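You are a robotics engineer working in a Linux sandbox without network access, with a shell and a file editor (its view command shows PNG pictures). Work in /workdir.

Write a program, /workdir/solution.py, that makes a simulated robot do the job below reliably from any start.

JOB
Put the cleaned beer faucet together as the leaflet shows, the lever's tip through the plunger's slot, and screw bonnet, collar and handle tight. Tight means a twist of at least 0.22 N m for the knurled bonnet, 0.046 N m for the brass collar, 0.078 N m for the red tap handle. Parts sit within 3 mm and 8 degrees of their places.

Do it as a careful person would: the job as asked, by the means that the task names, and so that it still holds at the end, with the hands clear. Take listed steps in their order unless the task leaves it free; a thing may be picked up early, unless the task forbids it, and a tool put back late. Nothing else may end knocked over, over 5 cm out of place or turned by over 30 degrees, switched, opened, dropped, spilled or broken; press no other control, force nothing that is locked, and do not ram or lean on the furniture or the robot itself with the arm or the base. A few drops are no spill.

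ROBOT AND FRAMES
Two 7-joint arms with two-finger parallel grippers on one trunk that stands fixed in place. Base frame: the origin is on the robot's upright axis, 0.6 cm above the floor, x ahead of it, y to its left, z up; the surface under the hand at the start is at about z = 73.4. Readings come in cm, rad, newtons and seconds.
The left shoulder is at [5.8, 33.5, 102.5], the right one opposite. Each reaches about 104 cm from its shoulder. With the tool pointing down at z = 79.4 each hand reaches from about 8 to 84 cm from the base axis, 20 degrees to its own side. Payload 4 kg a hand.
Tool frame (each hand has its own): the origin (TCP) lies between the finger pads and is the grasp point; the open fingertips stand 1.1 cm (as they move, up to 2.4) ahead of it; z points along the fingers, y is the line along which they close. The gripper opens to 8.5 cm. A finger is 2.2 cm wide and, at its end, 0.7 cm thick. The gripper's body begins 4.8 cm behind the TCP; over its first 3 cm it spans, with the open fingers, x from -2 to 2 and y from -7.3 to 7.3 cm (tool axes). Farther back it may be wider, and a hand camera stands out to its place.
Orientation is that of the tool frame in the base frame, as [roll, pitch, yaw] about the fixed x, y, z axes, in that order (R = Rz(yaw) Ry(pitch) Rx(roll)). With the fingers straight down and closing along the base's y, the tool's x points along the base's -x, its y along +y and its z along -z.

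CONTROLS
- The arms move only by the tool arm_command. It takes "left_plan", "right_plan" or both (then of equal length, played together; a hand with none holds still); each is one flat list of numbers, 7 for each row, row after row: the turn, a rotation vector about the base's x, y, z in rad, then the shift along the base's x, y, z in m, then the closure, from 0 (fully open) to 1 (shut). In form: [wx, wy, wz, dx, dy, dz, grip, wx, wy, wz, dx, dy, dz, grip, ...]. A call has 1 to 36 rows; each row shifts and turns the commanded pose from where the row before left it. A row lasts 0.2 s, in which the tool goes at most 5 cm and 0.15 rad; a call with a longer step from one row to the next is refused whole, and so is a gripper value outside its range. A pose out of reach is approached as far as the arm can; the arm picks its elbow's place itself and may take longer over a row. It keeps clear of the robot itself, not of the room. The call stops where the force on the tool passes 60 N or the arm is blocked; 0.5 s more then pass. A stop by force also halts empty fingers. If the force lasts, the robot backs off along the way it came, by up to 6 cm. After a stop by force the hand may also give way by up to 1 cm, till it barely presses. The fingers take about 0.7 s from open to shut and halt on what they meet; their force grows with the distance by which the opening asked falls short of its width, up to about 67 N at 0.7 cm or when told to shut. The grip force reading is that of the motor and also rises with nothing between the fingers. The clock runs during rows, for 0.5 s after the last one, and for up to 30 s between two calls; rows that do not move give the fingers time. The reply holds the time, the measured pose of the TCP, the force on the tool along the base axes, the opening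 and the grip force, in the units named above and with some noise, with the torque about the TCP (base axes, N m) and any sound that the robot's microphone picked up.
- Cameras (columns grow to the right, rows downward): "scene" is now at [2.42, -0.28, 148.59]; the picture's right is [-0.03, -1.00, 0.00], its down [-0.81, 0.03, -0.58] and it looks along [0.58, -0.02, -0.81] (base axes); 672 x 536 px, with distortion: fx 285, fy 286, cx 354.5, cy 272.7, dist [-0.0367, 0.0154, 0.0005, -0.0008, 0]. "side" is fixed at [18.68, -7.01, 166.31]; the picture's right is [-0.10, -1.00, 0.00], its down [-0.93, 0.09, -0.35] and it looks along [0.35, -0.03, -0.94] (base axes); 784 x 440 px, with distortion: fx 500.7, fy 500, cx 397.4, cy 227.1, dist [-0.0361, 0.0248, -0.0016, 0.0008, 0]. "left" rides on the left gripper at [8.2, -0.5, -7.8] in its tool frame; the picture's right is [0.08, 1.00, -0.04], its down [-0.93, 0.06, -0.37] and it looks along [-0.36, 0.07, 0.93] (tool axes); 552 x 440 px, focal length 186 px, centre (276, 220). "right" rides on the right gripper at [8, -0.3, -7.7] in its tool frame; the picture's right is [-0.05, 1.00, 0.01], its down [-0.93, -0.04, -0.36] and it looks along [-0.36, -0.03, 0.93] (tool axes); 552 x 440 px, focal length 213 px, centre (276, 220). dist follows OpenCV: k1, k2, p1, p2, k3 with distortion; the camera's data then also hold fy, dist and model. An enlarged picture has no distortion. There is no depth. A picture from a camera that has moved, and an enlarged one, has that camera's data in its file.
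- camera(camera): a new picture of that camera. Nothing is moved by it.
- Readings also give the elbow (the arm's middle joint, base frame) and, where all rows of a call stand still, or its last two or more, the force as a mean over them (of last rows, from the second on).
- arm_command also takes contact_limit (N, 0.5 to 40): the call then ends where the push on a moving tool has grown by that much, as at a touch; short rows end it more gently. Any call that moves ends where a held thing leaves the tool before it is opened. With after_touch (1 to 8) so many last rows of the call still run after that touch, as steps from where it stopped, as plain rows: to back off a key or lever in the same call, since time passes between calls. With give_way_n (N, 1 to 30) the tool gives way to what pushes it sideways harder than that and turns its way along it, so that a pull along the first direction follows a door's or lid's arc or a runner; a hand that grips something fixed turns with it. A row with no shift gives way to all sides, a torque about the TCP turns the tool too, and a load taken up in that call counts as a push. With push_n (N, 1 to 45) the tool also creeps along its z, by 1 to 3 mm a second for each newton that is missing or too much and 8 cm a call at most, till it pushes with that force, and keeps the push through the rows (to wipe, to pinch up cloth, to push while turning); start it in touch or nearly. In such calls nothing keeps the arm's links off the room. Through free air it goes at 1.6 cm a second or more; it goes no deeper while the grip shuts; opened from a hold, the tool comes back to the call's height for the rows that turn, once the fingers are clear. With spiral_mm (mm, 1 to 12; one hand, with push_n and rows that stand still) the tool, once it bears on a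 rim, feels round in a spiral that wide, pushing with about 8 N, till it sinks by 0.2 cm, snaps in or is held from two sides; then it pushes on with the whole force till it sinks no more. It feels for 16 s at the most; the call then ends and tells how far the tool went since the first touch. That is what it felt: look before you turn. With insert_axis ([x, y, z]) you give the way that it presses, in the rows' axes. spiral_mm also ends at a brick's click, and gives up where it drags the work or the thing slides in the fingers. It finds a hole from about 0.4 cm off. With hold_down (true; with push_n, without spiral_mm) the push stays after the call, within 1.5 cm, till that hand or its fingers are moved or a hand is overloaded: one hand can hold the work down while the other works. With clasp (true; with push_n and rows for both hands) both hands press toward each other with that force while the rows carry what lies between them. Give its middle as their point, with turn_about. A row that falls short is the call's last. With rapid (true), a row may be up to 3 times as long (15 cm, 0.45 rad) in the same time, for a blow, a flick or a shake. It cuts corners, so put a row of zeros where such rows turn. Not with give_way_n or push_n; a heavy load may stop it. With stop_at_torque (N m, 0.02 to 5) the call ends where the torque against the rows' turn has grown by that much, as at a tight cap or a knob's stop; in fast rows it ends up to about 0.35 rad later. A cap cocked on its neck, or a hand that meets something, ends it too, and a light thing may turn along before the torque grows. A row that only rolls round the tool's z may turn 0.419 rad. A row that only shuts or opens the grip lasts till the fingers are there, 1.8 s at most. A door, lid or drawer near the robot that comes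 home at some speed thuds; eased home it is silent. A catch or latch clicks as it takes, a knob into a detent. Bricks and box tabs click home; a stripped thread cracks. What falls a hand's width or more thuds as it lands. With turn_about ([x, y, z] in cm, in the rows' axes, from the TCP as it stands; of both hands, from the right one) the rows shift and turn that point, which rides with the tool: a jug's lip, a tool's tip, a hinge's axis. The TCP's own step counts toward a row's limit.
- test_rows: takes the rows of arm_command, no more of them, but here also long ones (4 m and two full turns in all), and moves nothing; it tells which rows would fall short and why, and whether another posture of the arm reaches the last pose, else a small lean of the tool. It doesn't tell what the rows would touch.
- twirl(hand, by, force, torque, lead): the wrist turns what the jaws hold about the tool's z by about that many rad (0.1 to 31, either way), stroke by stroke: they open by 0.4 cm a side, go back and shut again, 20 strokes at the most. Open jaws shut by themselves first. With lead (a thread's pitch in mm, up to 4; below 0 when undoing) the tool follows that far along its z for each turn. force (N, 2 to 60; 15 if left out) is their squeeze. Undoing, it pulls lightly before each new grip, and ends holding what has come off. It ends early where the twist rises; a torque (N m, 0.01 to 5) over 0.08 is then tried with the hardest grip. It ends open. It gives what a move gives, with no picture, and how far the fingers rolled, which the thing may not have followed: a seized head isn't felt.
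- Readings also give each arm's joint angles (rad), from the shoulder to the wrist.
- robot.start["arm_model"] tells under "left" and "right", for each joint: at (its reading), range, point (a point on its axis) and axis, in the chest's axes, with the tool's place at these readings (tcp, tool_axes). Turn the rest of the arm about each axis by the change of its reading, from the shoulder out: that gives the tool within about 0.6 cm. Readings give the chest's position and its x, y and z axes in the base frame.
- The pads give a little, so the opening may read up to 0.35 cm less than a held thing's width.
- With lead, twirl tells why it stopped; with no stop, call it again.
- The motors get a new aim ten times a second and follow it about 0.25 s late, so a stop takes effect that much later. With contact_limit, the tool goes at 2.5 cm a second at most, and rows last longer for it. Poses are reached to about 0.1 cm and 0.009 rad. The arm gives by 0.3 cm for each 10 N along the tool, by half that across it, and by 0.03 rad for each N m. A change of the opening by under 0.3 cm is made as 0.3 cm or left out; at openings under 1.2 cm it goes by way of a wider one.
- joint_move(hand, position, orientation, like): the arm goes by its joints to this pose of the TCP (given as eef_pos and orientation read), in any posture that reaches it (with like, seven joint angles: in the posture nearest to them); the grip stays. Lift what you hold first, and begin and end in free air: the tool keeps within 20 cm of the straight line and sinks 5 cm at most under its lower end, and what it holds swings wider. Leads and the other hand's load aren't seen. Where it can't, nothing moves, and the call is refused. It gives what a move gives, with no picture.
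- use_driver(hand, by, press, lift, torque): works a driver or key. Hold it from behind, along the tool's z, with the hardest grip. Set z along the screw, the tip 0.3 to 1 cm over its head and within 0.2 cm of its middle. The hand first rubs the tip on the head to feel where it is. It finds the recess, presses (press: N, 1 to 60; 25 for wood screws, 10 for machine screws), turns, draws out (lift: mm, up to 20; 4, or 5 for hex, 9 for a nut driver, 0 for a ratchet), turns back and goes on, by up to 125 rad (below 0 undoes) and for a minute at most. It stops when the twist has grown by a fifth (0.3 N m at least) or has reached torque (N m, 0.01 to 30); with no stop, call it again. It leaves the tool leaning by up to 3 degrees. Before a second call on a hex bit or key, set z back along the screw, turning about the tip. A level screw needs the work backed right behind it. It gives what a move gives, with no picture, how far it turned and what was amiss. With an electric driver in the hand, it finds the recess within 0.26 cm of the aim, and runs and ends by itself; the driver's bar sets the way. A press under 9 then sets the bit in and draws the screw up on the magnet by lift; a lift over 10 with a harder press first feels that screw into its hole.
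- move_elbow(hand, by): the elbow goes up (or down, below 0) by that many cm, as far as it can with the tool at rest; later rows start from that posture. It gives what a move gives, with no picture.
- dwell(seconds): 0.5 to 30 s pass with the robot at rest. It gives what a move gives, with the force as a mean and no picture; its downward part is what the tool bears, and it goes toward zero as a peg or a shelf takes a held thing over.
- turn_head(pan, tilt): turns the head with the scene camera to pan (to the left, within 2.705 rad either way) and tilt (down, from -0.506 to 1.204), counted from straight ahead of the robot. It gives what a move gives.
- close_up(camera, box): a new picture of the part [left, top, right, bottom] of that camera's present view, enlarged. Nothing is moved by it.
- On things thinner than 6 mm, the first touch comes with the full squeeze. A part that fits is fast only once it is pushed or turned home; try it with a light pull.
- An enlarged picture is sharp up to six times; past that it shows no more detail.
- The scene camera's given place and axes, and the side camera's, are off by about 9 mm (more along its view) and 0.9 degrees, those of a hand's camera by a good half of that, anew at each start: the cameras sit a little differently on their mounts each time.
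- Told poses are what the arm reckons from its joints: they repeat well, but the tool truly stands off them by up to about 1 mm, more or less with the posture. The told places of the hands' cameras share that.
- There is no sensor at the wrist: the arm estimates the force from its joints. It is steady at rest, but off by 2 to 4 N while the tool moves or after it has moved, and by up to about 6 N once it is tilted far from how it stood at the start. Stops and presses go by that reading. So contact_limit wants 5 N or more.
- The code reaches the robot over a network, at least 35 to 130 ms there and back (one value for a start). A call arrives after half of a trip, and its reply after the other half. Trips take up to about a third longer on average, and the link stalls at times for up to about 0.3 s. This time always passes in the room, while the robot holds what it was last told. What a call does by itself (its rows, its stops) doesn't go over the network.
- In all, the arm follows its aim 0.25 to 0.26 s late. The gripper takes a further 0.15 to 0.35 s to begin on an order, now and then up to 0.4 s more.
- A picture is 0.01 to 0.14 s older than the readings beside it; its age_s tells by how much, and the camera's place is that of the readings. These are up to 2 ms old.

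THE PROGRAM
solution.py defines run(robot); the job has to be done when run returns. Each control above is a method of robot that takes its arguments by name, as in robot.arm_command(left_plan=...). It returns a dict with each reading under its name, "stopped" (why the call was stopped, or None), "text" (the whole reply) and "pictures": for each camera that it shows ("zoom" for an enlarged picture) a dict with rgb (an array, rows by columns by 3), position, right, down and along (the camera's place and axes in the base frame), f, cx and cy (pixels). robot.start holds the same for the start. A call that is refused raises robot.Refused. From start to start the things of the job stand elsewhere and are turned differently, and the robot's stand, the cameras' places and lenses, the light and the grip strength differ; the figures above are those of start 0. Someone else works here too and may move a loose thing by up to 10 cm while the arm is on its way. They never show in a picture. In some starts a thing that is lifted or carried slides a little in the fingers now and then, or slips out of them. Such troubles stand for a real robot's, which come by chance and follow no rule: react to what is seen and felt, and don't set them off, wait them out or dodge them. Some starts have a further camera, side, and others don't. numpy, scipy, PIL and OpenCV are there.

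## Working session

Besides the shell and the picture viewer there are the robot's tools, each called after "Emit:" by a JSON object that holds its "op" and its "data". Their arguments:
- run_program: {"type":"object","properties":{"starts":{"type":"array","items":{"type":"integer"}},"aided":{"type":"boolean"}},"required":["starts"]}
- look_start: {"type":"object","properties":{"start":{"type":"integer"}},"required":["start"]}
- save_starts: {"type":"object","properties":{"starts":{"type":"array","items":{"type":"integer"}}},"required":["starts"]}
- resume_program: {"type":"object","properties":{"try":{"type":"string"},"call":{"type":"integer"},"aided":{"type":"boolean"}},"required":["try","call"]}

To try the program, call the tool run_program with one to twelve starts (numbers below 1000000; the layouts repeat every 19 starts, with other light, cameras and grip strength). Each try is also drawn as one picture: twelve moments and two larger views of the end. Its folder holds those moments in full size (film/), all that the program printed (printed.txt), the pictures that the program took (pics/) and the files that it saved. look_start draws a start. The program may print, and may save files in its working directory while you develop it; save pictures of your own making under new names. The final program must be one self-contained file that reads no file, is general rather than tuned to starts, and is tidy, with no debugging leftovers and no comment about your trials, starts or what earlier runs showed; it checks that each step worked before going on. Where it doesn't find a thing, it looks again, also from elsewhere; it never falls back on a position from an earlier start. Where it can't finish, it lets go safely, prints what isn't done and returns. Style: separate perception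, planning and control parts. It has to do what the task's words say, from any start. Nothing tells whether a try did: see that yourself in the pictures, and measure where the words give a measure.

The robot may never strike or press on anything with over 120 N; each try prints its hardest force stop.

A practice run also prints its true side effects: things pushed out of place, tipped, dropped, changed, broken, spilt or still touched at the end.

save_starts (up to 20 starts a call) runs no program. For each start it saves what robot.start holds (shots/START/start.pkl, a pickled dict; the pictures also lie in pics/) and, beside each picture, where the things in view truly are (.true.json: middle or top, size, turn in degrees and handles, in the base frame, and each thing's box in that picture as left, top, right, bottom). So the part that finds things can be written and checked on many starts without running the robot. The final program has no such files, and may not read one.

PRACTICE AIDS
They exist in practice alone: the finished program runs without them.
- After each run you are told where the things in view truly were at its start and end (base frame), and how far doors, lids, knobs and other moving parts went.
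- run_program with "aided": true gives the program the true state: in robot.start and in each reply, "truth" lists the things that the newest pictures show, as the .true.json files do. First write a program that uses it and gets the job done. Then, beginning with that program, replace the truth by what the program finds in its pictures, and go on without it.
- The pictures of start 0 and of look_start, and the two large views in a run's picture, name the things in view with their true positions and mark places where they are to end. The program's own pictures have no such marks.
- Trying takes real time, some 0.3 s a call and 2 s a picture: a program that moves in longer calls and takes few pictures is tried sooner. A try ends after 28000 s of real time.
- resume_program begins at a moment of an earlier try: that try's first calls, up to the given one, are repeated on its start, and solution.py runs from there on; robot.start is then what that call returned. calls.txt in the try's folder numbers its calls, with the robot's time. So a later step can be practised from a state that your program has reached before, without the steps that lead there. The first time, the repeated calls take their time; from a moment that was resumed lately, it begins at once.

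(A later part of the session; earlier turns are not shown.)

View /workdir/tmp/m.png

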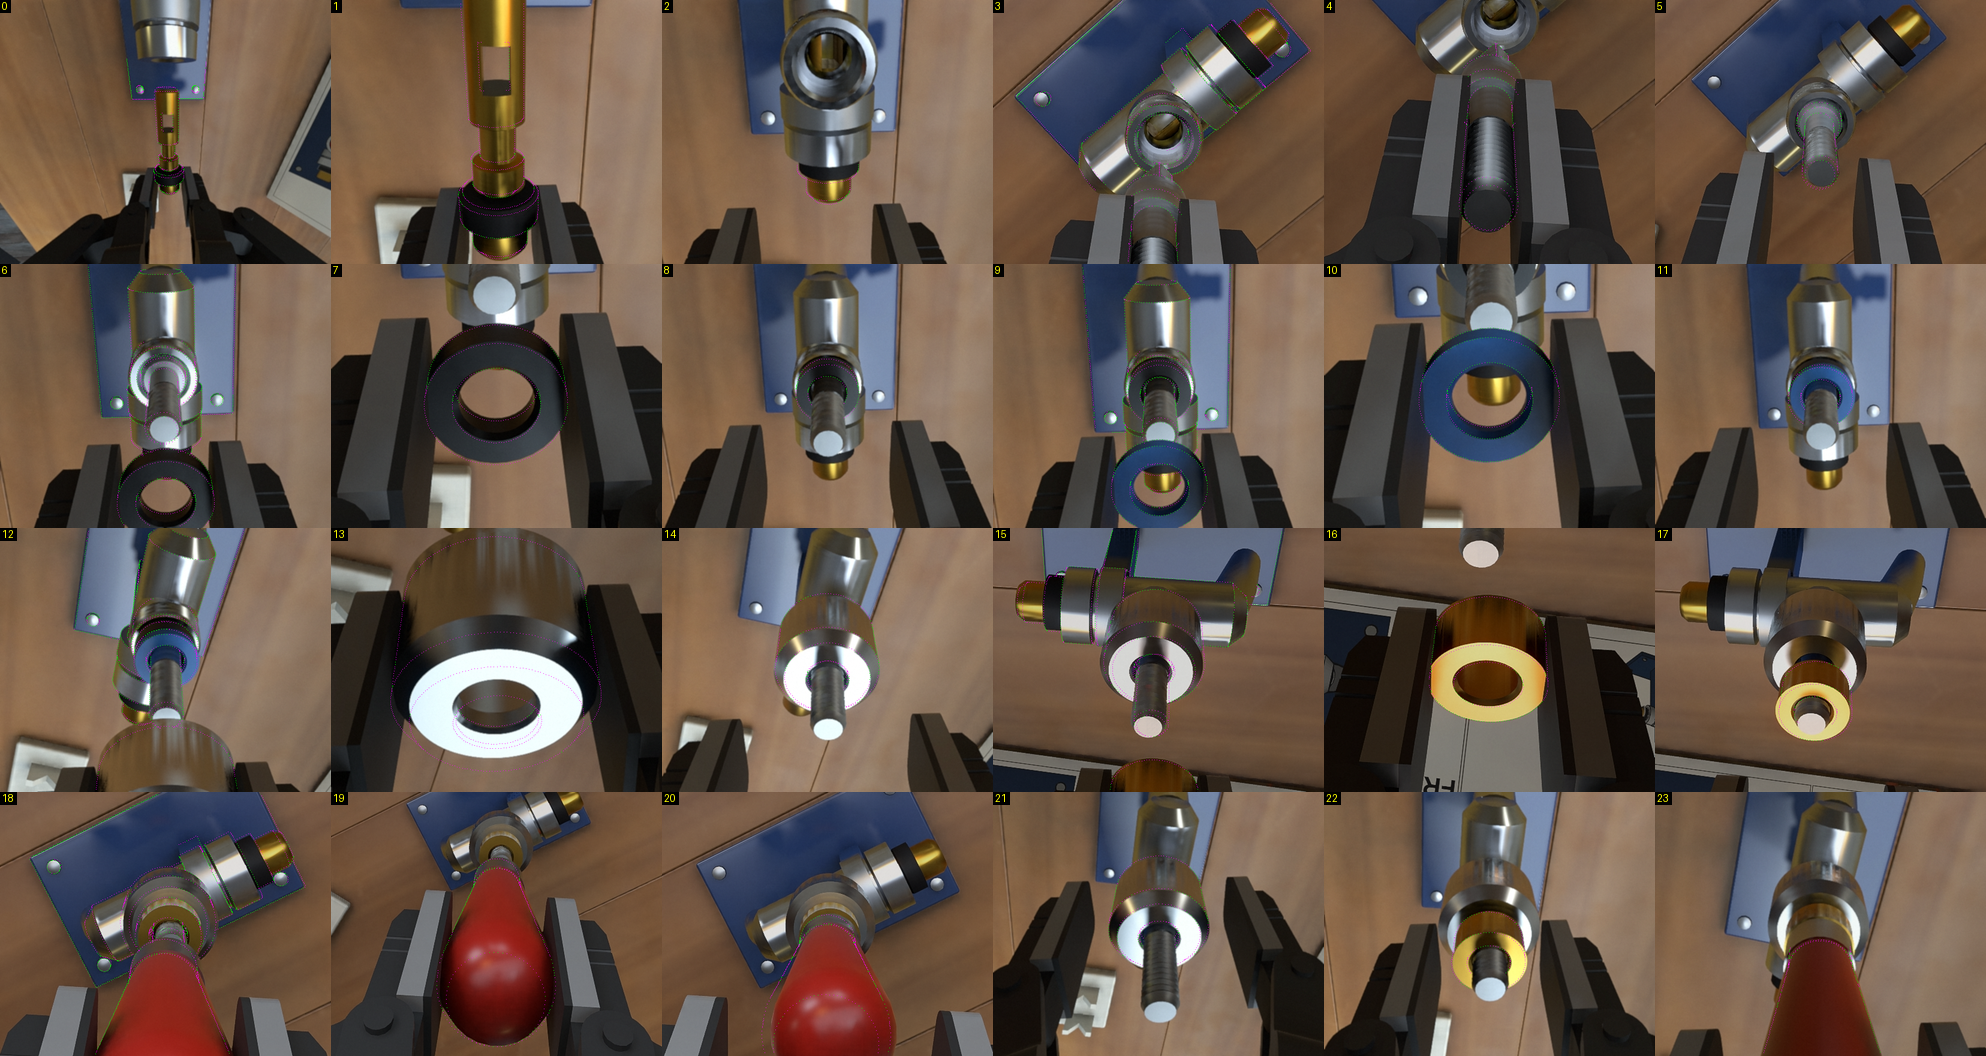

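```bash
cd /workdir && ls && wc -l src/*.py dev/*.py && cat src/a_head.py src/b_solids.py src/c_kit.py
```

```text
__pycache__
dev
layouts.txt
pics
runs
shots
solution.py
src
src_old
start0
tmp
    68 src/a_head.py
   199 src/b_solids.py
   148 src/c_kit.py
   130 src/d_view.py
    76 src/e_fit.py
    86 src/f_search.py
   199 src/g_bench.py
   163 src/h_plan.py
   193 src/k_arm.py
   219 src/m_job.py
    47 dev/base.py
    21 dev/cal1.py
    33 dev/cal2.py
    22 dev/cal3.py
    27 dev/e1.py
     7 dev/e10.py
     9 dev/e11.py
    13 dev/e12.py
    11 dev/e13.py
    36 dev/e2.py
    12 dev/e3.py
    17 dev/e4.py
    21 dev/e5.py
    28 dev/e6.py
     9 dev/e7.py
     7 dev/e8.py
    15 dev/e9.py
    82 dev/fitlib.py
    37 dev/hooks.py
    11 dev/m.py
    20 dev/meas0.py
    18 dev/meas1.py
    25 dev/meas2.py
    14 dev/meas3.py
    17 dev/meas4.py
    10 dev/t1.py
    18 dev/t2.py
     7 dev/t3.py
    11 dev/t4.py
    27 dev/util.py
    30 dev/x0.py
  2143 total
"""Assemble the beer faucet: plunger, lever, two washers, bonnet, collar, handle.

Lengths are in cm and angles in rad, in the robot's base frame unless said otherwise.
"""
import copy
from dataclasses import dataclass
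from functools import cached_property, lru_cache

import cv2
import numpy as np
from scipy import ndimage
from scipy.spatial import ConvexHull
from scipy.spatial.transform import Rotation

X, Y, Z = np.eye(3)
DOWN = np.diag([-1.0, 1.0, -1.0])


class Setback(Exception):
    """A step did not work out; it may be tried again."""


def unit(v):
    v = np.asarray(v, float)
    return v / np.maximum(np.linalg.norm(v, axis=-1, keepdims=True), 1e-12)


def turn(vector):
    return Rotation.from_rotvec(vector).as_matrix()


def turn_vector(matrix):
    return Rotation.from_matrix(matrix).as_rotvec()


def turn_between(a, b):
    """The least turn that takes direction a into direction b."""
    return turn(unit(np.cross(a, b)) * angle_between(a, b))


def angle_between(a, b):
    return float(np.arctan2(np.linalg.norm(np.cross(a, b)), np.dot(a, b)))


def heading(v):
    return float(np.arctan2(v[1], v[0]))


def wrapped(angle, period=2 * np.pi):
    return (angle + period / 2) % period - period / 2


def level(v):
    return np.asarray(v, float) * [1, 1, 0]


def length(v):
    return float(np.linalg.norm(v))


def pointing_down(yaw):
    return turn(Z * yaw) @ DOWN


def yaws(count):
    return [turn(Z * yaw) for yaw in np.arange(count) * 2 * np.pi / count]


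# ======================================================================================
# Shapes
# ======================================================================================

CREASE = np.cos(np.radians(19))


class Turned:
    """A solid of revolution about z; the profile (r, z) runs anticlockwise round its section."""

    CELL = 0.01

    def __init__(self, profile, origin=(0, 0, 0), axes=np.eye(3), drawn=True):
        self.profile = np.array(profile, float)
        self.origin, self.axes, self.drawn = np.array(origin, float), np.array(axes), drawn
        self.sides = np.roll(self.profile, -1, axis=0) - self.profile
        self.normals = unit(self.sides[:, ::-1] * [1, -1])
        self.bottom, top = self.profile[:, 1].min(), self.profile[:, 1].max()
        self.middle = Z * (self.bottom + top) / 2
        self.radius = np.hypot(self.profile[:, 0].max(), (top - self.bottom) / 2)
        cells = np.round((self.profile - [0, self.bottom]) / self.CELL).astype(np.int32) + [0, 2]
        section = np.zeros(cells.max(axis=0)[::-1] + 3, np.uint8)
        cv2.fillPoly(section, [cells.astype(np.int32)], 1)
        self.section = cv2.erode(section, np.ones((3, 3), np.uint8), iterations=2) > 0

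    @cached_property
    def skin(self):
        """Points all over the surface."""
        rings = [corner + share * side for corner, side in zip(self.profile, self.sides)
                 for share in np.linspace(0, 1, int(length(side) / 0.3) + 2, False)]
        return np.array([(r * np.cos(angle), r * np.sin(angle), z) for r, z in rings
                         for angle in np.linspace(0, 2 * np.pi, int(20 * r) + 1, False)])

    def contains(self, points):
        column = np.hypot(points[..., 0], points[..., 1]) / self.CELL + 0.5
        row = (points[..., 2] - self.bottom) / self.CELL + 2.5
        rows, columns = self.section.shape
        return self.section[np.clip(row, 0, rows - 1).astype(int),
                            np.minimum(column, columns - 1).astype(int)]

    def edges(self, eye, spacing):
        """Points and tangents of the creases and contours that face the eye."""
        points, tangents = [np.zeros((0, 3))], [np.zeros((0, 3))]
        away, bearing = max(np.hypot(eye[0], eye[1]), 1e-6), heading(eye)
        for i, (r, z) in enumerate(self.profile):
            before, after, side = self.normals[i - 1], self.normals[i], self.sides[i]
            if r > 0:
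                around = np.linspace(0, 2 * np.pi, int(2 * np.pi * r / spacing) + 6, False)
                sight = np.c_[away * np.cos(around - bearing) - r, np.full_like(around, eye[2] - z)]
                first, second = sight @ before > 0, sight @ after > 0
                around = around[first | second if before @ after < CREASE else first ^ second]
                cos, sin = np.cos(around), np.sin(around)
                points.append(np.c_[r * cos, r * sin, np.full_like(cos, z)])
                tangents.append(np.c_[-sin, cos, np.zeros_like(cos)])
            if abs(after[0]) > 0.05 and 2 * r + side[0] > 0:
                cosine = (r + after[1] * (z - eye[2]) / after[0]) / away
                count = int(length(side) / spacing + 0.5)
                if abs(cosine) < 1 and count:
                    share = (np.arange(count)[:, None] + 0.5) / count
                    for angle in bearing + np.arccos(cosine) * np.array([-1, 1]):
                        out = np.array([np.cos(angle), np.sin(angle), 0])
                        run = out * side[0] + Z * side[1]
                        points.append(out * r + Z * z + share * run)
                        tangents.append(np.tile(unit(run), (count, 1)))
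        return np.vstack(points), np.vstack(tangents)


class Hull:
    """The convex solid spanned by some corners."""

    def __init__(self, corners, drawn=True):
        self.corners, self.drawn = np.array(corners, float), drawn
        self.origin, self.axes = np.zeros(3), np.eye(3)
        self.middle = (self.corners.min(axis=0) + self.corners.max(axis=0)) / 2
        self.radius = np.linalg.norm(self.corners - self.middle, axis=1).max()
        hull = ConvexHull(self.corners)
        self.planes = np.unique(hull.equations.round(5), axis=0)
        self.faces, self.ridges = self.corners[hull.simplices], {}
        for face, (corners, others) in enumerate(zip(hull.simplices, hull.neighbors)):
            for k, other in enumerate(others):
                first, second = hull.equations[face, :3], hull.equations[other, :3]
                if first @ second < 0.9999:
                    self.ridges[tuple(sorted(np.delete(corners, k)))] = first, second

    @cached_property
    def skin(self):
        """Points all over the surface."""
        count = int(np.clip(4 * self.radius, 3, 16))
        shares = np.array([(i, j, count - i - j) for i in range(count + 1) for j in range(count + 1 - i)])
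        return np.unique((shares / count @ self.faces).reshape(-1, 3).round(4), axis=0)

    def gaps(self, points):
        """How far, at least, each point lies outside."""
        return (points @ self.planes[:, :3].T + self.planes[:, 3]).max(axis=-1)

    def contains(self, points):
        return self.gaps(points) < -0.012

    def edges(self, eye, spacing):
        """Points and tangents of the creases and contours that face the eye."""
        points, tangents = [np.zeros((0, 3))], [np.zeros((0, 3))]
        for ends in sorted(self.ridges):
            (start, end), (first, second) = self.corners[list(ends)], self.ridges[ends]
            facing = int(first @ (eye - start) > 0) + int(second @ (eye - start) > 0)
            if facing == 1 or (facing == 2 and first @ second < CREASE):
                count = max(1, int(length(end - start) / spacing))
                points.append(start + (np.arange(count)[:, None] + 0.5) / count * (end - start))
                tangents.append(np.tile(unit(end - start), (count, 1)))
        return np.vstack(points), np.vstack(tangents)


def block(xs, ys, zs, drawn=True):
    return Hull([(x, y, z) for x in xs for y in ys for z in zs], drawn)


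class Body:
    """A thing made of solids, with its place, its axes and its size relative to the drawing."""

    def __init__(self, solids, position, axes=np.eye(3), scale=1.0):
        self.solids, self.scale = solids, scale
        self.position, self.axes = np.array(position, float), np.array(axes, float)
        self.support = 0.0

    @property
    def axis(self):
        return self.axes[:, 2]

    @property
    def extent(self):
        return max(solid.radius for solid in self.solids)

    @property
    def middle(self):
        return self.at(self.solids[0].middle)

    @property
    def skins(self):
        return [self.at(solid.origin + solid.skin @ solid.axes.T) for solid in self.solids]

    @property
    def skin(self):
        return np.vstack(self.skins)

    def at(self, local):
        return self.position + self.scale * np.asarray(local, float) @ self.axes.T

    def local(self, points):
        return (points - self.position) @ self.axes / self.scale

    def moved(self, shift=(0, 0, 0), spin=(0, 0, 0), growth=0.0):
        return Body(self.solids, self.position + shift, turn(spin) @ self.axes,
                    self.scale * (1 + growth))

    def seen_from(self, frame):
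        """The same body, told in the frame of another."""
        return Body(self.solids, (self.position - frame.position) @ frame.axes,
                    frame.axes.T @ self.axes, self.scale)

    def riding(self, frame):
        """A body that was told in the frame of another, told in the base frame."""
        return Body(self.solids, frame.position + frame.axes @ self.position,
                    frame.axes @ self.axes, self.scale)

    def hides(self, points, eye):
        """Which of the points the body hides from the eye."""
        hidden = np.zeros(len(points), bool)
        points, eye = self.local(points), self.local(eye)
        for solid in self.solids:
            starts = (points - solid.origin) @ solid.axes
            rays = unit(eye - points) @ solid.axes
            nearest = ((solid.middle - starts) * rays).sum(axis=1)
            chord = solid.radius ** 2 - ((solid.middle - starts) ** 2).sum(axis=1) + nearest ** 2
            chord = np.sqrt(np.maximum(chord, 0))
            near, far = np.maximum(nearest - chord, 0.02), nearest + chord
            open_ = np.flatnonzero((far > near) & ~hidden)
            steps = near[open_, None] + (far - near)[open_, None] * np.linspace(0, 1, 36) ** 1.6
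            probes = starts[open_, None] + steps[..., None] * rays[open_, None]
            hidden[open_] = solid.contains(probes).any(axis=1)
        return hidden

    def outline(self, eye, spacing, screens=()):
        """The edges seen from the eye, as points and tangents in the body's own frame."""
        points, tangents = [], []
        for solid in self.solids:
            if solid.drawn:
                p, t = solid.edges((self.local(eye) - solid.origin) @ solid.axes, spacing)
                points.append(solid.origin + p @ solid.axes.T)
                tangents.append(t @ solid.axes.T)
        points, tangents = np.vstack(points), np.vstack(tangents)
        for body in (self, *screens):
            seen = ~body.hides(self.at(points), eye)
            points, tangents = points[seen], tangents[seen]
        return points, tangents


def pose(position, axes):
    return Body([], position, axes)


# The kit as drawn; each kit is some percent larger or smaller, which is measured.
# A part has its origin at the foot, the end that goes on first, and z along its axis.
# The faucet has its origin where bore and neck cross, and x along the bore to the rear.

ALONG_X, UPSIDE_DOWN = turn(Y * np.pi / 2), turn(Y * np.pi)
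FAUCET_HEIGHT, PLATE_TOP, NECK_TOP, REAR_FACE = 7.79, -7.15, 2.21, 3.09
BALL_MIDDLE, STEM_TOP = 1.84, 5.87
BOARD_TOP, SOCKET_FLOOR, PEG_SHOULDER = 0.8, 1.0, 1.8
SOCKET, HANDLE_PEG = (5.43, 2.78, BOARD_TOP), (-5.43, 2.78, BOARD_TOP)
WASHER_PEGS = (5.43, -2.78, BOARD_TOP), (0, -2.78, BOARD_TOP)
NOSE_ON_REST = (-2.19, 0, 2.46)


def ring(inner, outer, height):
    return [Turned([(inner, 0), (outer, 0), (outer, height), (inner, height)])]


def stud(radius, height, origin):
    return Turned([(0, 0), (radius, 0), (radius, height), (0, height)], origin)


def looks_black(red, green, blue):
    return (np.maximum(red, blue) < 1.45 * np.minimum(red, blue)) & (green < 0.8)


def looks_blue(red, green, blue):
    return blue > 1.3 * red


def looks_red(red, green, blue):
    return red > 1.7 * green


def looks_brass(red, green, blue):
    return (green > 1.2 * blue) & (red < 1.7 * green)


def looks_steel(red, green, blue):
    return np.maximum(red, blue) < 1.8 * np.minimum(red, blue)


@dataclass(frozen=True, eq=False)
class Part:
    name: str
    solids: list
    looks: callable      # tells which colours can be this part's
    width: float         # between the pads
    hold: float          # from the foot to the point that the pads close on
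    depth: float         # how far the fingertips reach past that point
    mouth: float         # where, on its way in, the foot meets the faucet
    seat: float          # where the foot comes to rest
    tight: float = None  # where the foot is once screwed down
    torque: float = 0.0  # N m, well above what counts as tight
    keyed: bool = False  # fits only two ways round its axis
    squeeze: float = 0.5    # how far the jaws are told to close past its width
    stand_off: float = 2.2  # how far before the faucet it waits while the hand looks

    @property
    def height(self):
        return self.solids[0].profile[:, 1].max()


PLUNGER = Part("valve plunger", [
    Turned([(0, 0), (0.415, 0), (0.592, 0.16), (0.592, 2.792), (0.393, 2.839), (0.393, 3.693),
            (0.592, 3.775), (0.592, 4.395), (0.407, 4.6), (0.842, 4.6), (0.941, 4.707),
            (0.941, 5.319), (0.69, 5.319), (0.69, 6.07), (0.51, 6.3), (0, 6.3)]),
    block((-0.52, 0.52), (-0.29, 0.29), (1.13, 2.05))],
    looks_brass, width=1.88, hold=5.9, depth=1.0, mouth=REAR_FACE, seat=-1.62, keyed=True,
    squeeze=0.8, stand_off=1.0)
LEVER = Part("ball lever", [
    Turned([(0, 1.73), (0.615, 1.73), (0.705, 1.95), (0.705, 2.755), (0.615, 2.98), (0.44, 2.98),
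            (0.44, 6.29), (0.362, 6.38), (0, 6.38)]),
    Hull([(sx * x, sy * y, z) for x, y, z in ((0.25, 0.14, 0), (0.37, 0.22, 0.3), (0.37, 0.22, 1.8))
          for sx in (-1, 1) for sy in (-1, 1)])],
    looks_steel, width=0.88, hold=5.2, depth=1.4, mouth=NECK_TOP, seat=-0.51, keyed=True)
BLACK_WASHER = Part("black ball washer", ring(0.58, 0.941, 0.5), looks_black,
                    width=1.88, hold=0.25, depth=0.7, mouth=STEM_TOP, seat=2.39)
BLUE_WASHER = Part("blue friction washer", ring(0.58, 0.941, 0.3), looks_blue,
                   width=1.88, hold=0.15, depth=0.65, mouth=STEM_TOP, seat=2.89)
BONNET = Part("knurled bonnet", [
    Turned([(1.15, 0), (1.48, 0), (1.48, 1.93), (1.195, 2.25), (0.608, 2.25), (0.57, 2.2),
            (0.57, 1.9), (1.15, 1.9)])],
    looks_steel, width=2.96, hold=1.25, depth=0.9, mouth=STEM_TOP, seat=1.65, tight=1.29, torque=0.65)
COLLAR = Part("brass collar", ring(0.551, 0.943, 1.0), looks_brass,
              width=1.88, hold=0.6, depth=0.42, mouth=STEM_TOP, seat=4.48, tight=3.88, torque=0.18)
HANDLE = Part("red tap handle", [
    Turned([(0, 0), (0.81, 0), (0.81, 1.21), (0.79, 1.22), (1.235, 6.9), (1.215, 7.3), (1.12, 7.57),
            (0.96, 7.79), (0.74, 7.94), (0.45, 8.03), (0, 8.05)])],
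    looks_red, width=2.46, hold=6.9, depth=1.9, mouth=STEM_TOP, seat=5.44, tight=4.88, torque=0.26)
PARTS = PLUNGER, LEVER, BLACK_WASHER, BLUE_WASHER, BONNET, COLLAR, HANDLE
WASHERS = BLACK_WASHER, BLUE_WASHER

FAUCET = [
    block((-5.42, 5.42), (-3.41, 3.41), (-FAUCET_HEIGHT, PLATE_TOP)),
    block((1.01, 1.97), (-0.91, 0.91), (PLATE_TOP, -1)),
    *(stud(0.31, 0.22, (x, y, PLATE_TOP)) for x in (-4.55, 4.55) for y in (-2.565, 2.565)),
    Turned([(0, -2.965), (0.7, -2.965), (1.103, -2.47), (1.103, 1.113), (1.342, 1.113),
            (1.342, 1.911), (1.103, 1.911), (1.103, 1.99), (1.303, 2.1), (1.303, REAR_FACE),
            (0.8, REAR_FACE), (0.66, 2.94), (0.66, -2), (0, -2)], axes=ALONG_X),
    Turned([(0.735, 0.9), (1.05, 0.9), (1.05, 2.15), (1.02, NECK_TOP), (0.827, NECK_TOP),
            (0.735, 2.11)]),
    Turned([(0, 0), (0.6, 0), (0.82, 3.4), (0, 3.4)], (-3.55, 0, -3.9), turn(0.36 * Y), drawn=False)]
STEM = [Turned(LEVER.solids[0].profile, Z * (LEVER.seat - BALL_MIDDLE))]
BOARD = [block((-8.39, 8.39), (-5.44, 5.44), (0, BOARD_TOP)),
         Turned([(0.7, 0), (0.985, 0), (0.985, 2.0), (0.7, 2.0)], SOCKET),
         stud(0.37, 1.0, HANDLE_PEG),
         *(Turned([(0, 0), (0.65, 0), (0.65, 1), (0.37, 1), (0.37, 1.7), (0, 1.7)], peg)
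           for peg in WASHER_PEGS)]
LOADED_BOARD = BOARD + [stud(0.941, 0.4, (x, y, PEG_SHOULDER)) for x, y, _ in WASHER_PEGS]
REST = [block((-3.18, 3.18), (-2.17, 2.17), (0, 0.62)),
        *(block((x - 0.25, x + 0.25), (-1.08, 1.08), (0.62, 2.33)) for x in (-1.59, 1.83))]
LOADED_REST = REST + [Turned(PLUNGER.solids[0].profile, NOSE_ON_REST, ALONG_X)]
LEAFLET = [Hull([(x, y + back, z) for x in (-21.3, 21.3) for y, z in ((0, 0), (13.6, 26.8))
                 for back in (0, 0.3)])]


def fingertip_reach(opening):
    """How far the fingertips stand ahead of the TCP; the fingers swing on links."""
    return 2.4 - 5.715 + np.sqrt(5.715 ** 2 - ((opening - 1.182) / 2) ** 2)


@lru_cache(maxsize=64)
def pads(opening):
    """The two finger pads, in the tool's frame."""
    corner = np.linspace(0, np.pi / 2, 7)
    rim = [(1.1, -3.742), *zip(0.604 + 0.496 * np.cos(corner), 0.496 * (np.sin(corner) - 1))]
    return [Hull([(sx * x, sy * (opening / 2 + y), fingertip_reach(opening) + z)
                  for x, z in rim for sx in (-1, 1) for y in (-0.005, 0.653)]) for sy in (-1, 1)]


@lru_cache(maxsize=64)
def gripper(opening):
    """The hand as coarse solids in the tool's frame; the first four are the fingers."""
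    inner, tip = opening / 2, fingertip_reach(opening)
    sections = ((1.1, [(inner, tip), (inner + 0.66, tip), (inner, tip - 3.8), (inner + 0.66, tip - 3.8)]),
                (0.8, [(inner + 0.5, tip - 0.55), (inner + 1.0, tip - 0.55), (inner + 1.4, tip - 1.3),
                       (inner + 0.5, tip - 4), (inner + 1.45, tip - 4)]),
                (1.4, [(inner + 0.2, tip - 3.8), (inner + 1.5, tip - 3.3), (inner + 3.1, tip - 4.6),
                       (6.2 + 0.13 * opening, -6.2), (6.2 + 0.13 * opening, -9), (1, -9)]),
                (2.0, [(inner + 0.2, tip - 3.9), (inner + 1.4, tip - 3.9), (0.7, -8), (2.2, -8)]))
    links = [Hull([(x, side * y, z) for y, z in section for x in (-half, half)])
             for half, section in sections for side in (-1, 1)]
    return links + [block((-3.1, 3.1), (-4.3, 4.3), (-14, -6.3)), block((-4.6, 4.6), (-4.6, 4.6), (-36, -14))]


HAND_CAMERA = block((3, 9.6), (-1.8, 1.8), (-11, -6.8))
```

```bash
cd /workdir && cat src/d_view.py src/e_fit.py src/f_search.py
```

```text
# ======================================================================================
# Perception: pictures and outline fitting
# ======================================================================================

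class Mount:
    """How a camera truly sits against its told pose: a shift and a turn in its own axes."""

    SPREAD = np.array([0.5, 0.5, 0.7, 0.01, 0.01, 0.01])

    def __init__(self, error=(0.0,) * 6):
        self.error = np.array(error)


class View:
    """One picture together with its camera."""

    def __init__(self, picture, mount):
        self.rgb, self.mount = np.asarray(picture["rgb"], np.uint8), mount
        self.f, self.centre = picture["f"], np.array([picture["cx"], picture["cy"]]) - 0.5
        self.size = np.array(self.rgb.shape[1::-1])
        self.told_position = np.array(picture["position"], float)
        axes = np.column_stack([picture[name] for name in ("right", "down", "along")])
        self.told_axes = Rotation.from_matrix(axes).as_matrix()
        self.tone = cv2.GaussianBlur(np.sqrt(self.rgb.astype(np.float32) + 10), (0, 0), 0.8)
        steps = np.linalg.norm(self.tone[::3, 2::3] - self.tone[::3, :-2:3], axis=2) / 2
        self.grain = max(float(np.median(steps)), 0.02)
        self.hand, self.load, self.edge_maps = None, None, {}

    @property
    def screens(self):
        return [body for body in (self.hand, self.load) if body]

    def from_tool(self):
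        """The same picture with everything told in the frame of the tool that carries the camera."""
        view = copy.copy(self)
        view.told_position = self.hand.local(self.told_position)
        view.told_axes = self.hand.axes.T @ self.told_axes
        view.hand = Body(self.hand.solids, np.zeros(3))
        return view

    def mounted(self, error):
        view = copy.copy(self)
        view.mount = Mount(error)
        return view

    def pose(self, error=None):
        error = self.mount.error if error is None else error
        return self.told_position + self.told_axes @ error[:3], self.told_axes @ turn(error[3:])

    @property
    def eye(self):
        return self.pose()[0]

    def project(self, points, error=None):
        eye, axes = self.pose(error)
        seen = (points - eye) @ axes
        return self.centre + self.f * seen[..., :2] / np.maximum(seen[..., 2:], 1e-3)

    def ray(self, pixels):
        offsets = (np.asarray(pixels, float) - self.centre) / self.f
        return unit(np.insert(offsets, 2, 1.0, axis=-1) @ self.pose()[1].T)

    def on_level(self, pixels, height):
        rays, eye = self.ray(pixels), self.eye
        return eye + rays * (height - eye[2]) / rays[..., 2:]

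    def shows(self, pixels, margin=3):
        return ((pixels > margin) & (pixels < self.size - 1 - margin)).all(axis=-1)

    def pixel_size(self, point):
        eye, axes = self.pose()
        return max((point - eye) @ axes[:, 2], 1.0) / self.f

    def sample(self, image, pixels):
        return cv2.remap(image, pixels.astype(np.float32), None, cv2.INTER_LINEAR,
                         borderMode=cv2.BORDER_REPLICATE)

    def colours(self, body, screens):
        """The colours seen on a body, against the brightness of what lies round it."""
        points = body.skins[0]
        for screen in (body, *screens, *self.screens):
            points = points[~screen.hides(points, self.eye)]
        pixels = self.project(points)
        pixels = pixels[self.shows(pixels)]
        if len(pixels) < 4:
            return np.zeros((0, 3))
        around = self.sample(self.tone, (3 * pixels - 2 * pixels.mean(axis=0))[None])[0] ** 2
        return self.sample(self.tone, pixels[None])[0] ** 2 / np.percentile(around[:, 1], 70)


class Trace:
    """A body's outline laid over a view, with the picture's edge strength across each point."""

    def __init__(self, body, view, reach, screens=(), gap=5.0):
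        self.body, self.view, self.reach = body, view, reach
        local, tangents = body.outline(view.eye, gap * view.pixel_size(body.position),
                                       [*screens, *view.screens])
        pixels = view.project(body.at(local))
        along = view.project(body.at(local + 0.01 * tangents)) - pixels
        shortening = np.linalg.norm(along, axis=1) * view.pixel_size(body.position) / 0.01
        keep = view.shows(pixels) & (shortening > 0.2)
        self.local, self.pixels, along = local[keep], pixels[keep], unit(along[keep])
        self.normals = along[:, ::-1] * [1, -1]
        self.offsets = np.arange(-reach, reach + 1.0)
        self.strength = np.zeros((len(self.local), len(self.offsets)))
        if len(self.local):
            across = np.arange(-reach - 1, reach + 2.0)[:, None] * self.normals[:, None]
            lines = [view.sample(view.tone, (self.pixels + k * along)[:, None] + across)
                     for k in (-2, -1, 0, 1, 2)]
            mean = np.mean(lines, axis=0)
            slope = np.linalg.norm(mean[:, 2:] - mean[:, :-2], axis=2) / 2
            stray = np.linalg.norm(lines[4] + lines[3] - lines[1] - lines[0], axis=2)[:, 1:-1] / 6
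            self.strength = np.maximum(slope - stray, 0) / view.grain

    def travel(self, body, view):
        """How many pixels each point goes across its edge, were the body and view as given."""
        return ((view.project(body.at(self.local)) - self.pixels) * self.normals).sum(axis=1)

    def nearest_edges(self, spread):
        """For each point, the offset in pixels of the likeliest edge, and a weight for it."""
        s = self.strength
        peaks = (s[:, 1:-1] >= s[:, :-2]) & (s[:, 1:-1] > s[:, 2:]) & (s[:, 1:-1] > 1.5)
        trust = peaks * s[:, 1:-1] ** 2 / (s[:, 1:-1] ** 2 + 16)
        rank = trust * s[:, 1:-1] ** 0.25 * np.exp(-0.5 * (self.offsets[1:-1] / spread) ** 2)
        rows, best = np.arange(len(s)), rank.argmax(axis=1)
        left, middle, right = (s[rows, best + k] for k in range(3))
        fraction = 0.5 * (right - left) / np.maximum(2 * middle - left - right, 1e-6)
        return self.offsets[best + 1] + np.clip(fraction, -0.5, 0.5), trust[rows, best]


def adjust(sightings, count, spreads, play, screens=()):
    """Lay outlines on the pictures' edges.

    `sightings(state)` lists (body, view, camera error) for a state of `count` numbers that
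    are each expected to lie within about one of zero. Each view may be off by `play` cm.
    Gives the best state and the share of the outlines that then lies on edges.
    """
    first = sightings(np.zeros(count))
    state = np.zeros(count + 2 * len(first))

    def placed(state):
        slips = play * state[count:].reshape(-1, 2)
        return [(body.moved(view.told_axes[:, :2] @ slip), view.mounted(error))
                for (body, view, error), slip in zip(sightings(state[:count]), slips)]

    for spread in spreads:
        traces = [Trace(body, view, int(2 * spread + 2), screens) for body, view in placed(state)]
        offsets, trust = np.hstack([trace.nearest_edges(spread) for trace in traces])
        if len(offsets) < 12:
            return state[:count], 0.0
        slopes = np.column_stack([
            np.concatenate([trace.travel(*pair) for trace, pair in zip(traces, placed(state + nudge))])
            for nudge in 1e-3 * np.eye(len(state))]) / 1e-3
        step = np.zeros(len(state))
        for width in spread * np.array([1, 0.7, 0.5, 0.4, 0.4, 0.4]):
            weights = 0.1 * trust / (1 + ((offsets - slopes @ step) / width) ** 2) ** 2
            weights *= min(1, 4 / spread ** 2)
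            normal = slopes.T @ (slopes * weights[:, None]) + np.eye(len(state))
            step = np.linalg.solve(normal, slopes.T @ (weights * offsets) - state)
        state += step
    return state[:count], float(np.mean(trust * (abs(offsets - slopes @ step) < 1.3)))


def fit(body, views, shift=0.3, spin=0.0, growth=0.0, screens=(), spreads=(6, 4, 2.5, 1.5, 1.5), play=0.02):
    """The body moved onto its outline in the views, by about the given shift, spin and growth."""
    def moved(state):
        return body.moved(state[:3] * shift, state[3:6] * spin, state[6] * growth)

    state, support = adjust(lambda state: [(moved(state), view, view.mount.error) for view in views],
                            7, spreads, play, screens)
    found = moved(state)
    found.support = support
    return found


def calibrate(mount, pad_views):
    """Find how a hand camera sits from its pictures of the pads, given as (opening, view)."""
    def sightings(state):
        return [(Body([pad], Y * side * 0.02 * wider), view, mount.error + state[:6] * Mount.SPREAD)
                for (opening, view), wider in zip(pad_views, state[6:])
                for pad, side in zip(pads(opening), (-1, 1))]

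    pad_views = [(opening, view.from_tool()) for opening, view in pad_views]
    for _, view in pad_views:
        view.hand = None
    offsets = grid(0.08, (1.6, 1.6, 2.0))
    scores = sum(match(Body(pads(opening), np.zeros(3)), offsets, view, 0.08) for opening, view in pad_views)
    mount.error[:3] -= offsets[scores.argmax()] @ pad_views[0][1].told_axes
    state, support = adjust(sightings, 6 + len(pad_views), (6, 4, 3, 2, 1.5, 1.5), 0.002)
    mount.error += state[:6] * Mount.SPREAD
    return support


def register(view, seen, known):
    """Correct a camera's mount so that a body it has seen lies where it is known to be."""
    def sightings(state):
        return [(known, view, view.mount.error + 1.6 * state * Mount.SPREAD)]

    eye, axes = view.pose()
    miss = known.position - eye - (seen.position - eye) * known.scale / seen.scale
    swing = 0.6 * np.cross(known.position - eye, miss) / length(known.position - eye) ** 2
    view.mount.error += np.r_[(miss - np.cross(swing, known.position - eye)) @ axes, swing @ axes]
    state, _ = adjust(sightings, 6, (6, 4, 2.5, 1.5, 1.5), 0.002)
    view.mount.error += 1.6 * state * Mount.SPREAD


BEARINGS = 12


def edge_maps(view, shrink):
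    """For each edge direction, a reduced picture of where such an edge is near."""
    if shrink not in view.edge_maps:
        if 0 not in view.edge_maps:
            slope = (cv2.Scharr(view.tone, -1, 1, 0) + 1j * cv2.Scharr(view.tone, -1, 0, 1)) / 32
            doubled = (slope ** 2).sum(axis=2)
            doubled /= abs(doubled) + max(16 * view.grain ** 2, 0.03)
            view.edge_maps[0] = [np.float32(np.maximum((doubled * np.exp(-2j * angle)).real, 0) ** 3)
                                 for angle in np.arange(BEARINGS) * np.pi / BEARINGS]
        near = cv2.getStructuringElement(cv2.MORPH_ELLIPSE, (2 * int(0.7 * shrink) + 1,) * 2)
        maps = np.array([cv2.resize(cv2.dilate(cv2.blur(edges, (3, 3)), near), None, fx=1 / shrink,
                                    fy=1 / shrink, interpolation=cv2.INTER_AREA)
                         for edges in view.edge_maps[0]])
        view.edge_maps[shrink] = np.pad(maps - 0.5 * maps.mean(axis=0), ((0, 0), (1, 1), (1, 1)))
    return view.edge_maps[shrink]


def match(body, offsets, view, cell):
    """How well the body's outline lies on the view's edges, for each of the offsets."""
    points, tangents = body.outline(view.eye, body.extent / 14)
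    shrink = max(1, round(cell / view.pixel_size(body.position)))
    maps = edge_maps(view, shrink)
    along = view.project(body.at(points + 0.01 * tangents)) - view.project(body.at(points))
    bearing = np.round(np.arctan2(-along[:, 0], along[:, 1]) * BEARINGS / np.pi).astype(int) % BEARINGS
    eye, axes = view.pose()
    x, y, z = (np.float32(offsets @ axis)[:, None] + np.float32((body.at(points) - eye) @ axis)
               for axis in axes.T)
    zoom, centre = np.float32(view.f / shrink) / np.maximum(z, 1), (view.centre + 0.5) / shrink + 1
    columns = np.clip(x * zoom + np.float32(centre[0]), 0, maps.shape[2] - 1).astype(np.int32)
    rows = np.clip(y * zoom + np.float32(centre[1]), 0, maps.shape[1] - 1).astype(np.int32)
    weights = np.linalg.norm(along, axis=1)
    return maps[bearing, rows, columns] @ np.float32(weights / max(weights.sum(), 1e-6))


def grid(cell, reach):
    """Offsets `cell` apart, up to `reach` either way along x, y and z."""
    steps = [cell * np.arange(-round(r / cell), round(r / cell) + 1) for r in reach]
    return np.stack(np.meshgrid(*steps), axis=-1).reshape(-1, 3)


def best_distinct(bodies, count):
    kept = []
    for body in sorted(bodies, key=lambda body: -body.support):
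        if len(kept) < count and not any(
                length(body.position - other.position) < body.extent / 4
                and length(body.axes - other.axes) < 0.6 for other in kept):
            kept.append(body)
    return kept


def slide(guesses, views, cell, reach, ground, peaks=1):
    """Each guess shifted, by up to `reach` and along the ground, to where it matches the views best."""
    found = []
    for guess in guesses:
        offsets = grid(cell, reach)
        if ground:
            offsets[:, 2] += ground(guess.middle + offsets) - ground(guess.middle)
        scores = np.mean([match(guess, offsets, view, cell) for view in views], axis=0)
        for _ in range(peaks):
            best = scores.argmax()
            if scores[best] > -1:
                found.append(guess.moved(offsets[best]))
                found[-1].support = float(scores[best])
                scores[np.linalg.norm(offsets - offsets[best], axis=1) < guess.extent / 2] = -1
    return found


def search(guesses, views, cell, reach, spin=(0, 0, 0), growth=0.0, count=4, screens=(), ground=None):
    """The best few placings of the guesses, from coarse to fine, each fitted to its outline.

    `spin` is the turn from one guess to the next, and `growth` how far their size may be off.
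    """
    free, spin = np.sign(reach), np.array(spin, float)
    beam = best_distinct(slide(guesses, views, cell, reach, ground, max(3, 5 * count // len(guesses))), 5 * count)
    variants = [body.moved(spin=spin * share, growth=more) for body in beam
                for share in ((-1 / 3, 0, 1 / 3) if spin.any() else (0,)) for more in {-growth, 0, growth}]
    beam = best_distinct(slide(variants, views, cell / 2.5, 1.6 * cell * free, ground), count)
    first = max(cell / 2.5 / views[0].pixel_size(beam[0].position), 2)
    spreads = np.geomspace(first, 1.5, 4)
    return best_distinct([fit(body, views, cell * free, spin / 2, growth / 2, screens, spreads)
                          for body in beam], count)
```

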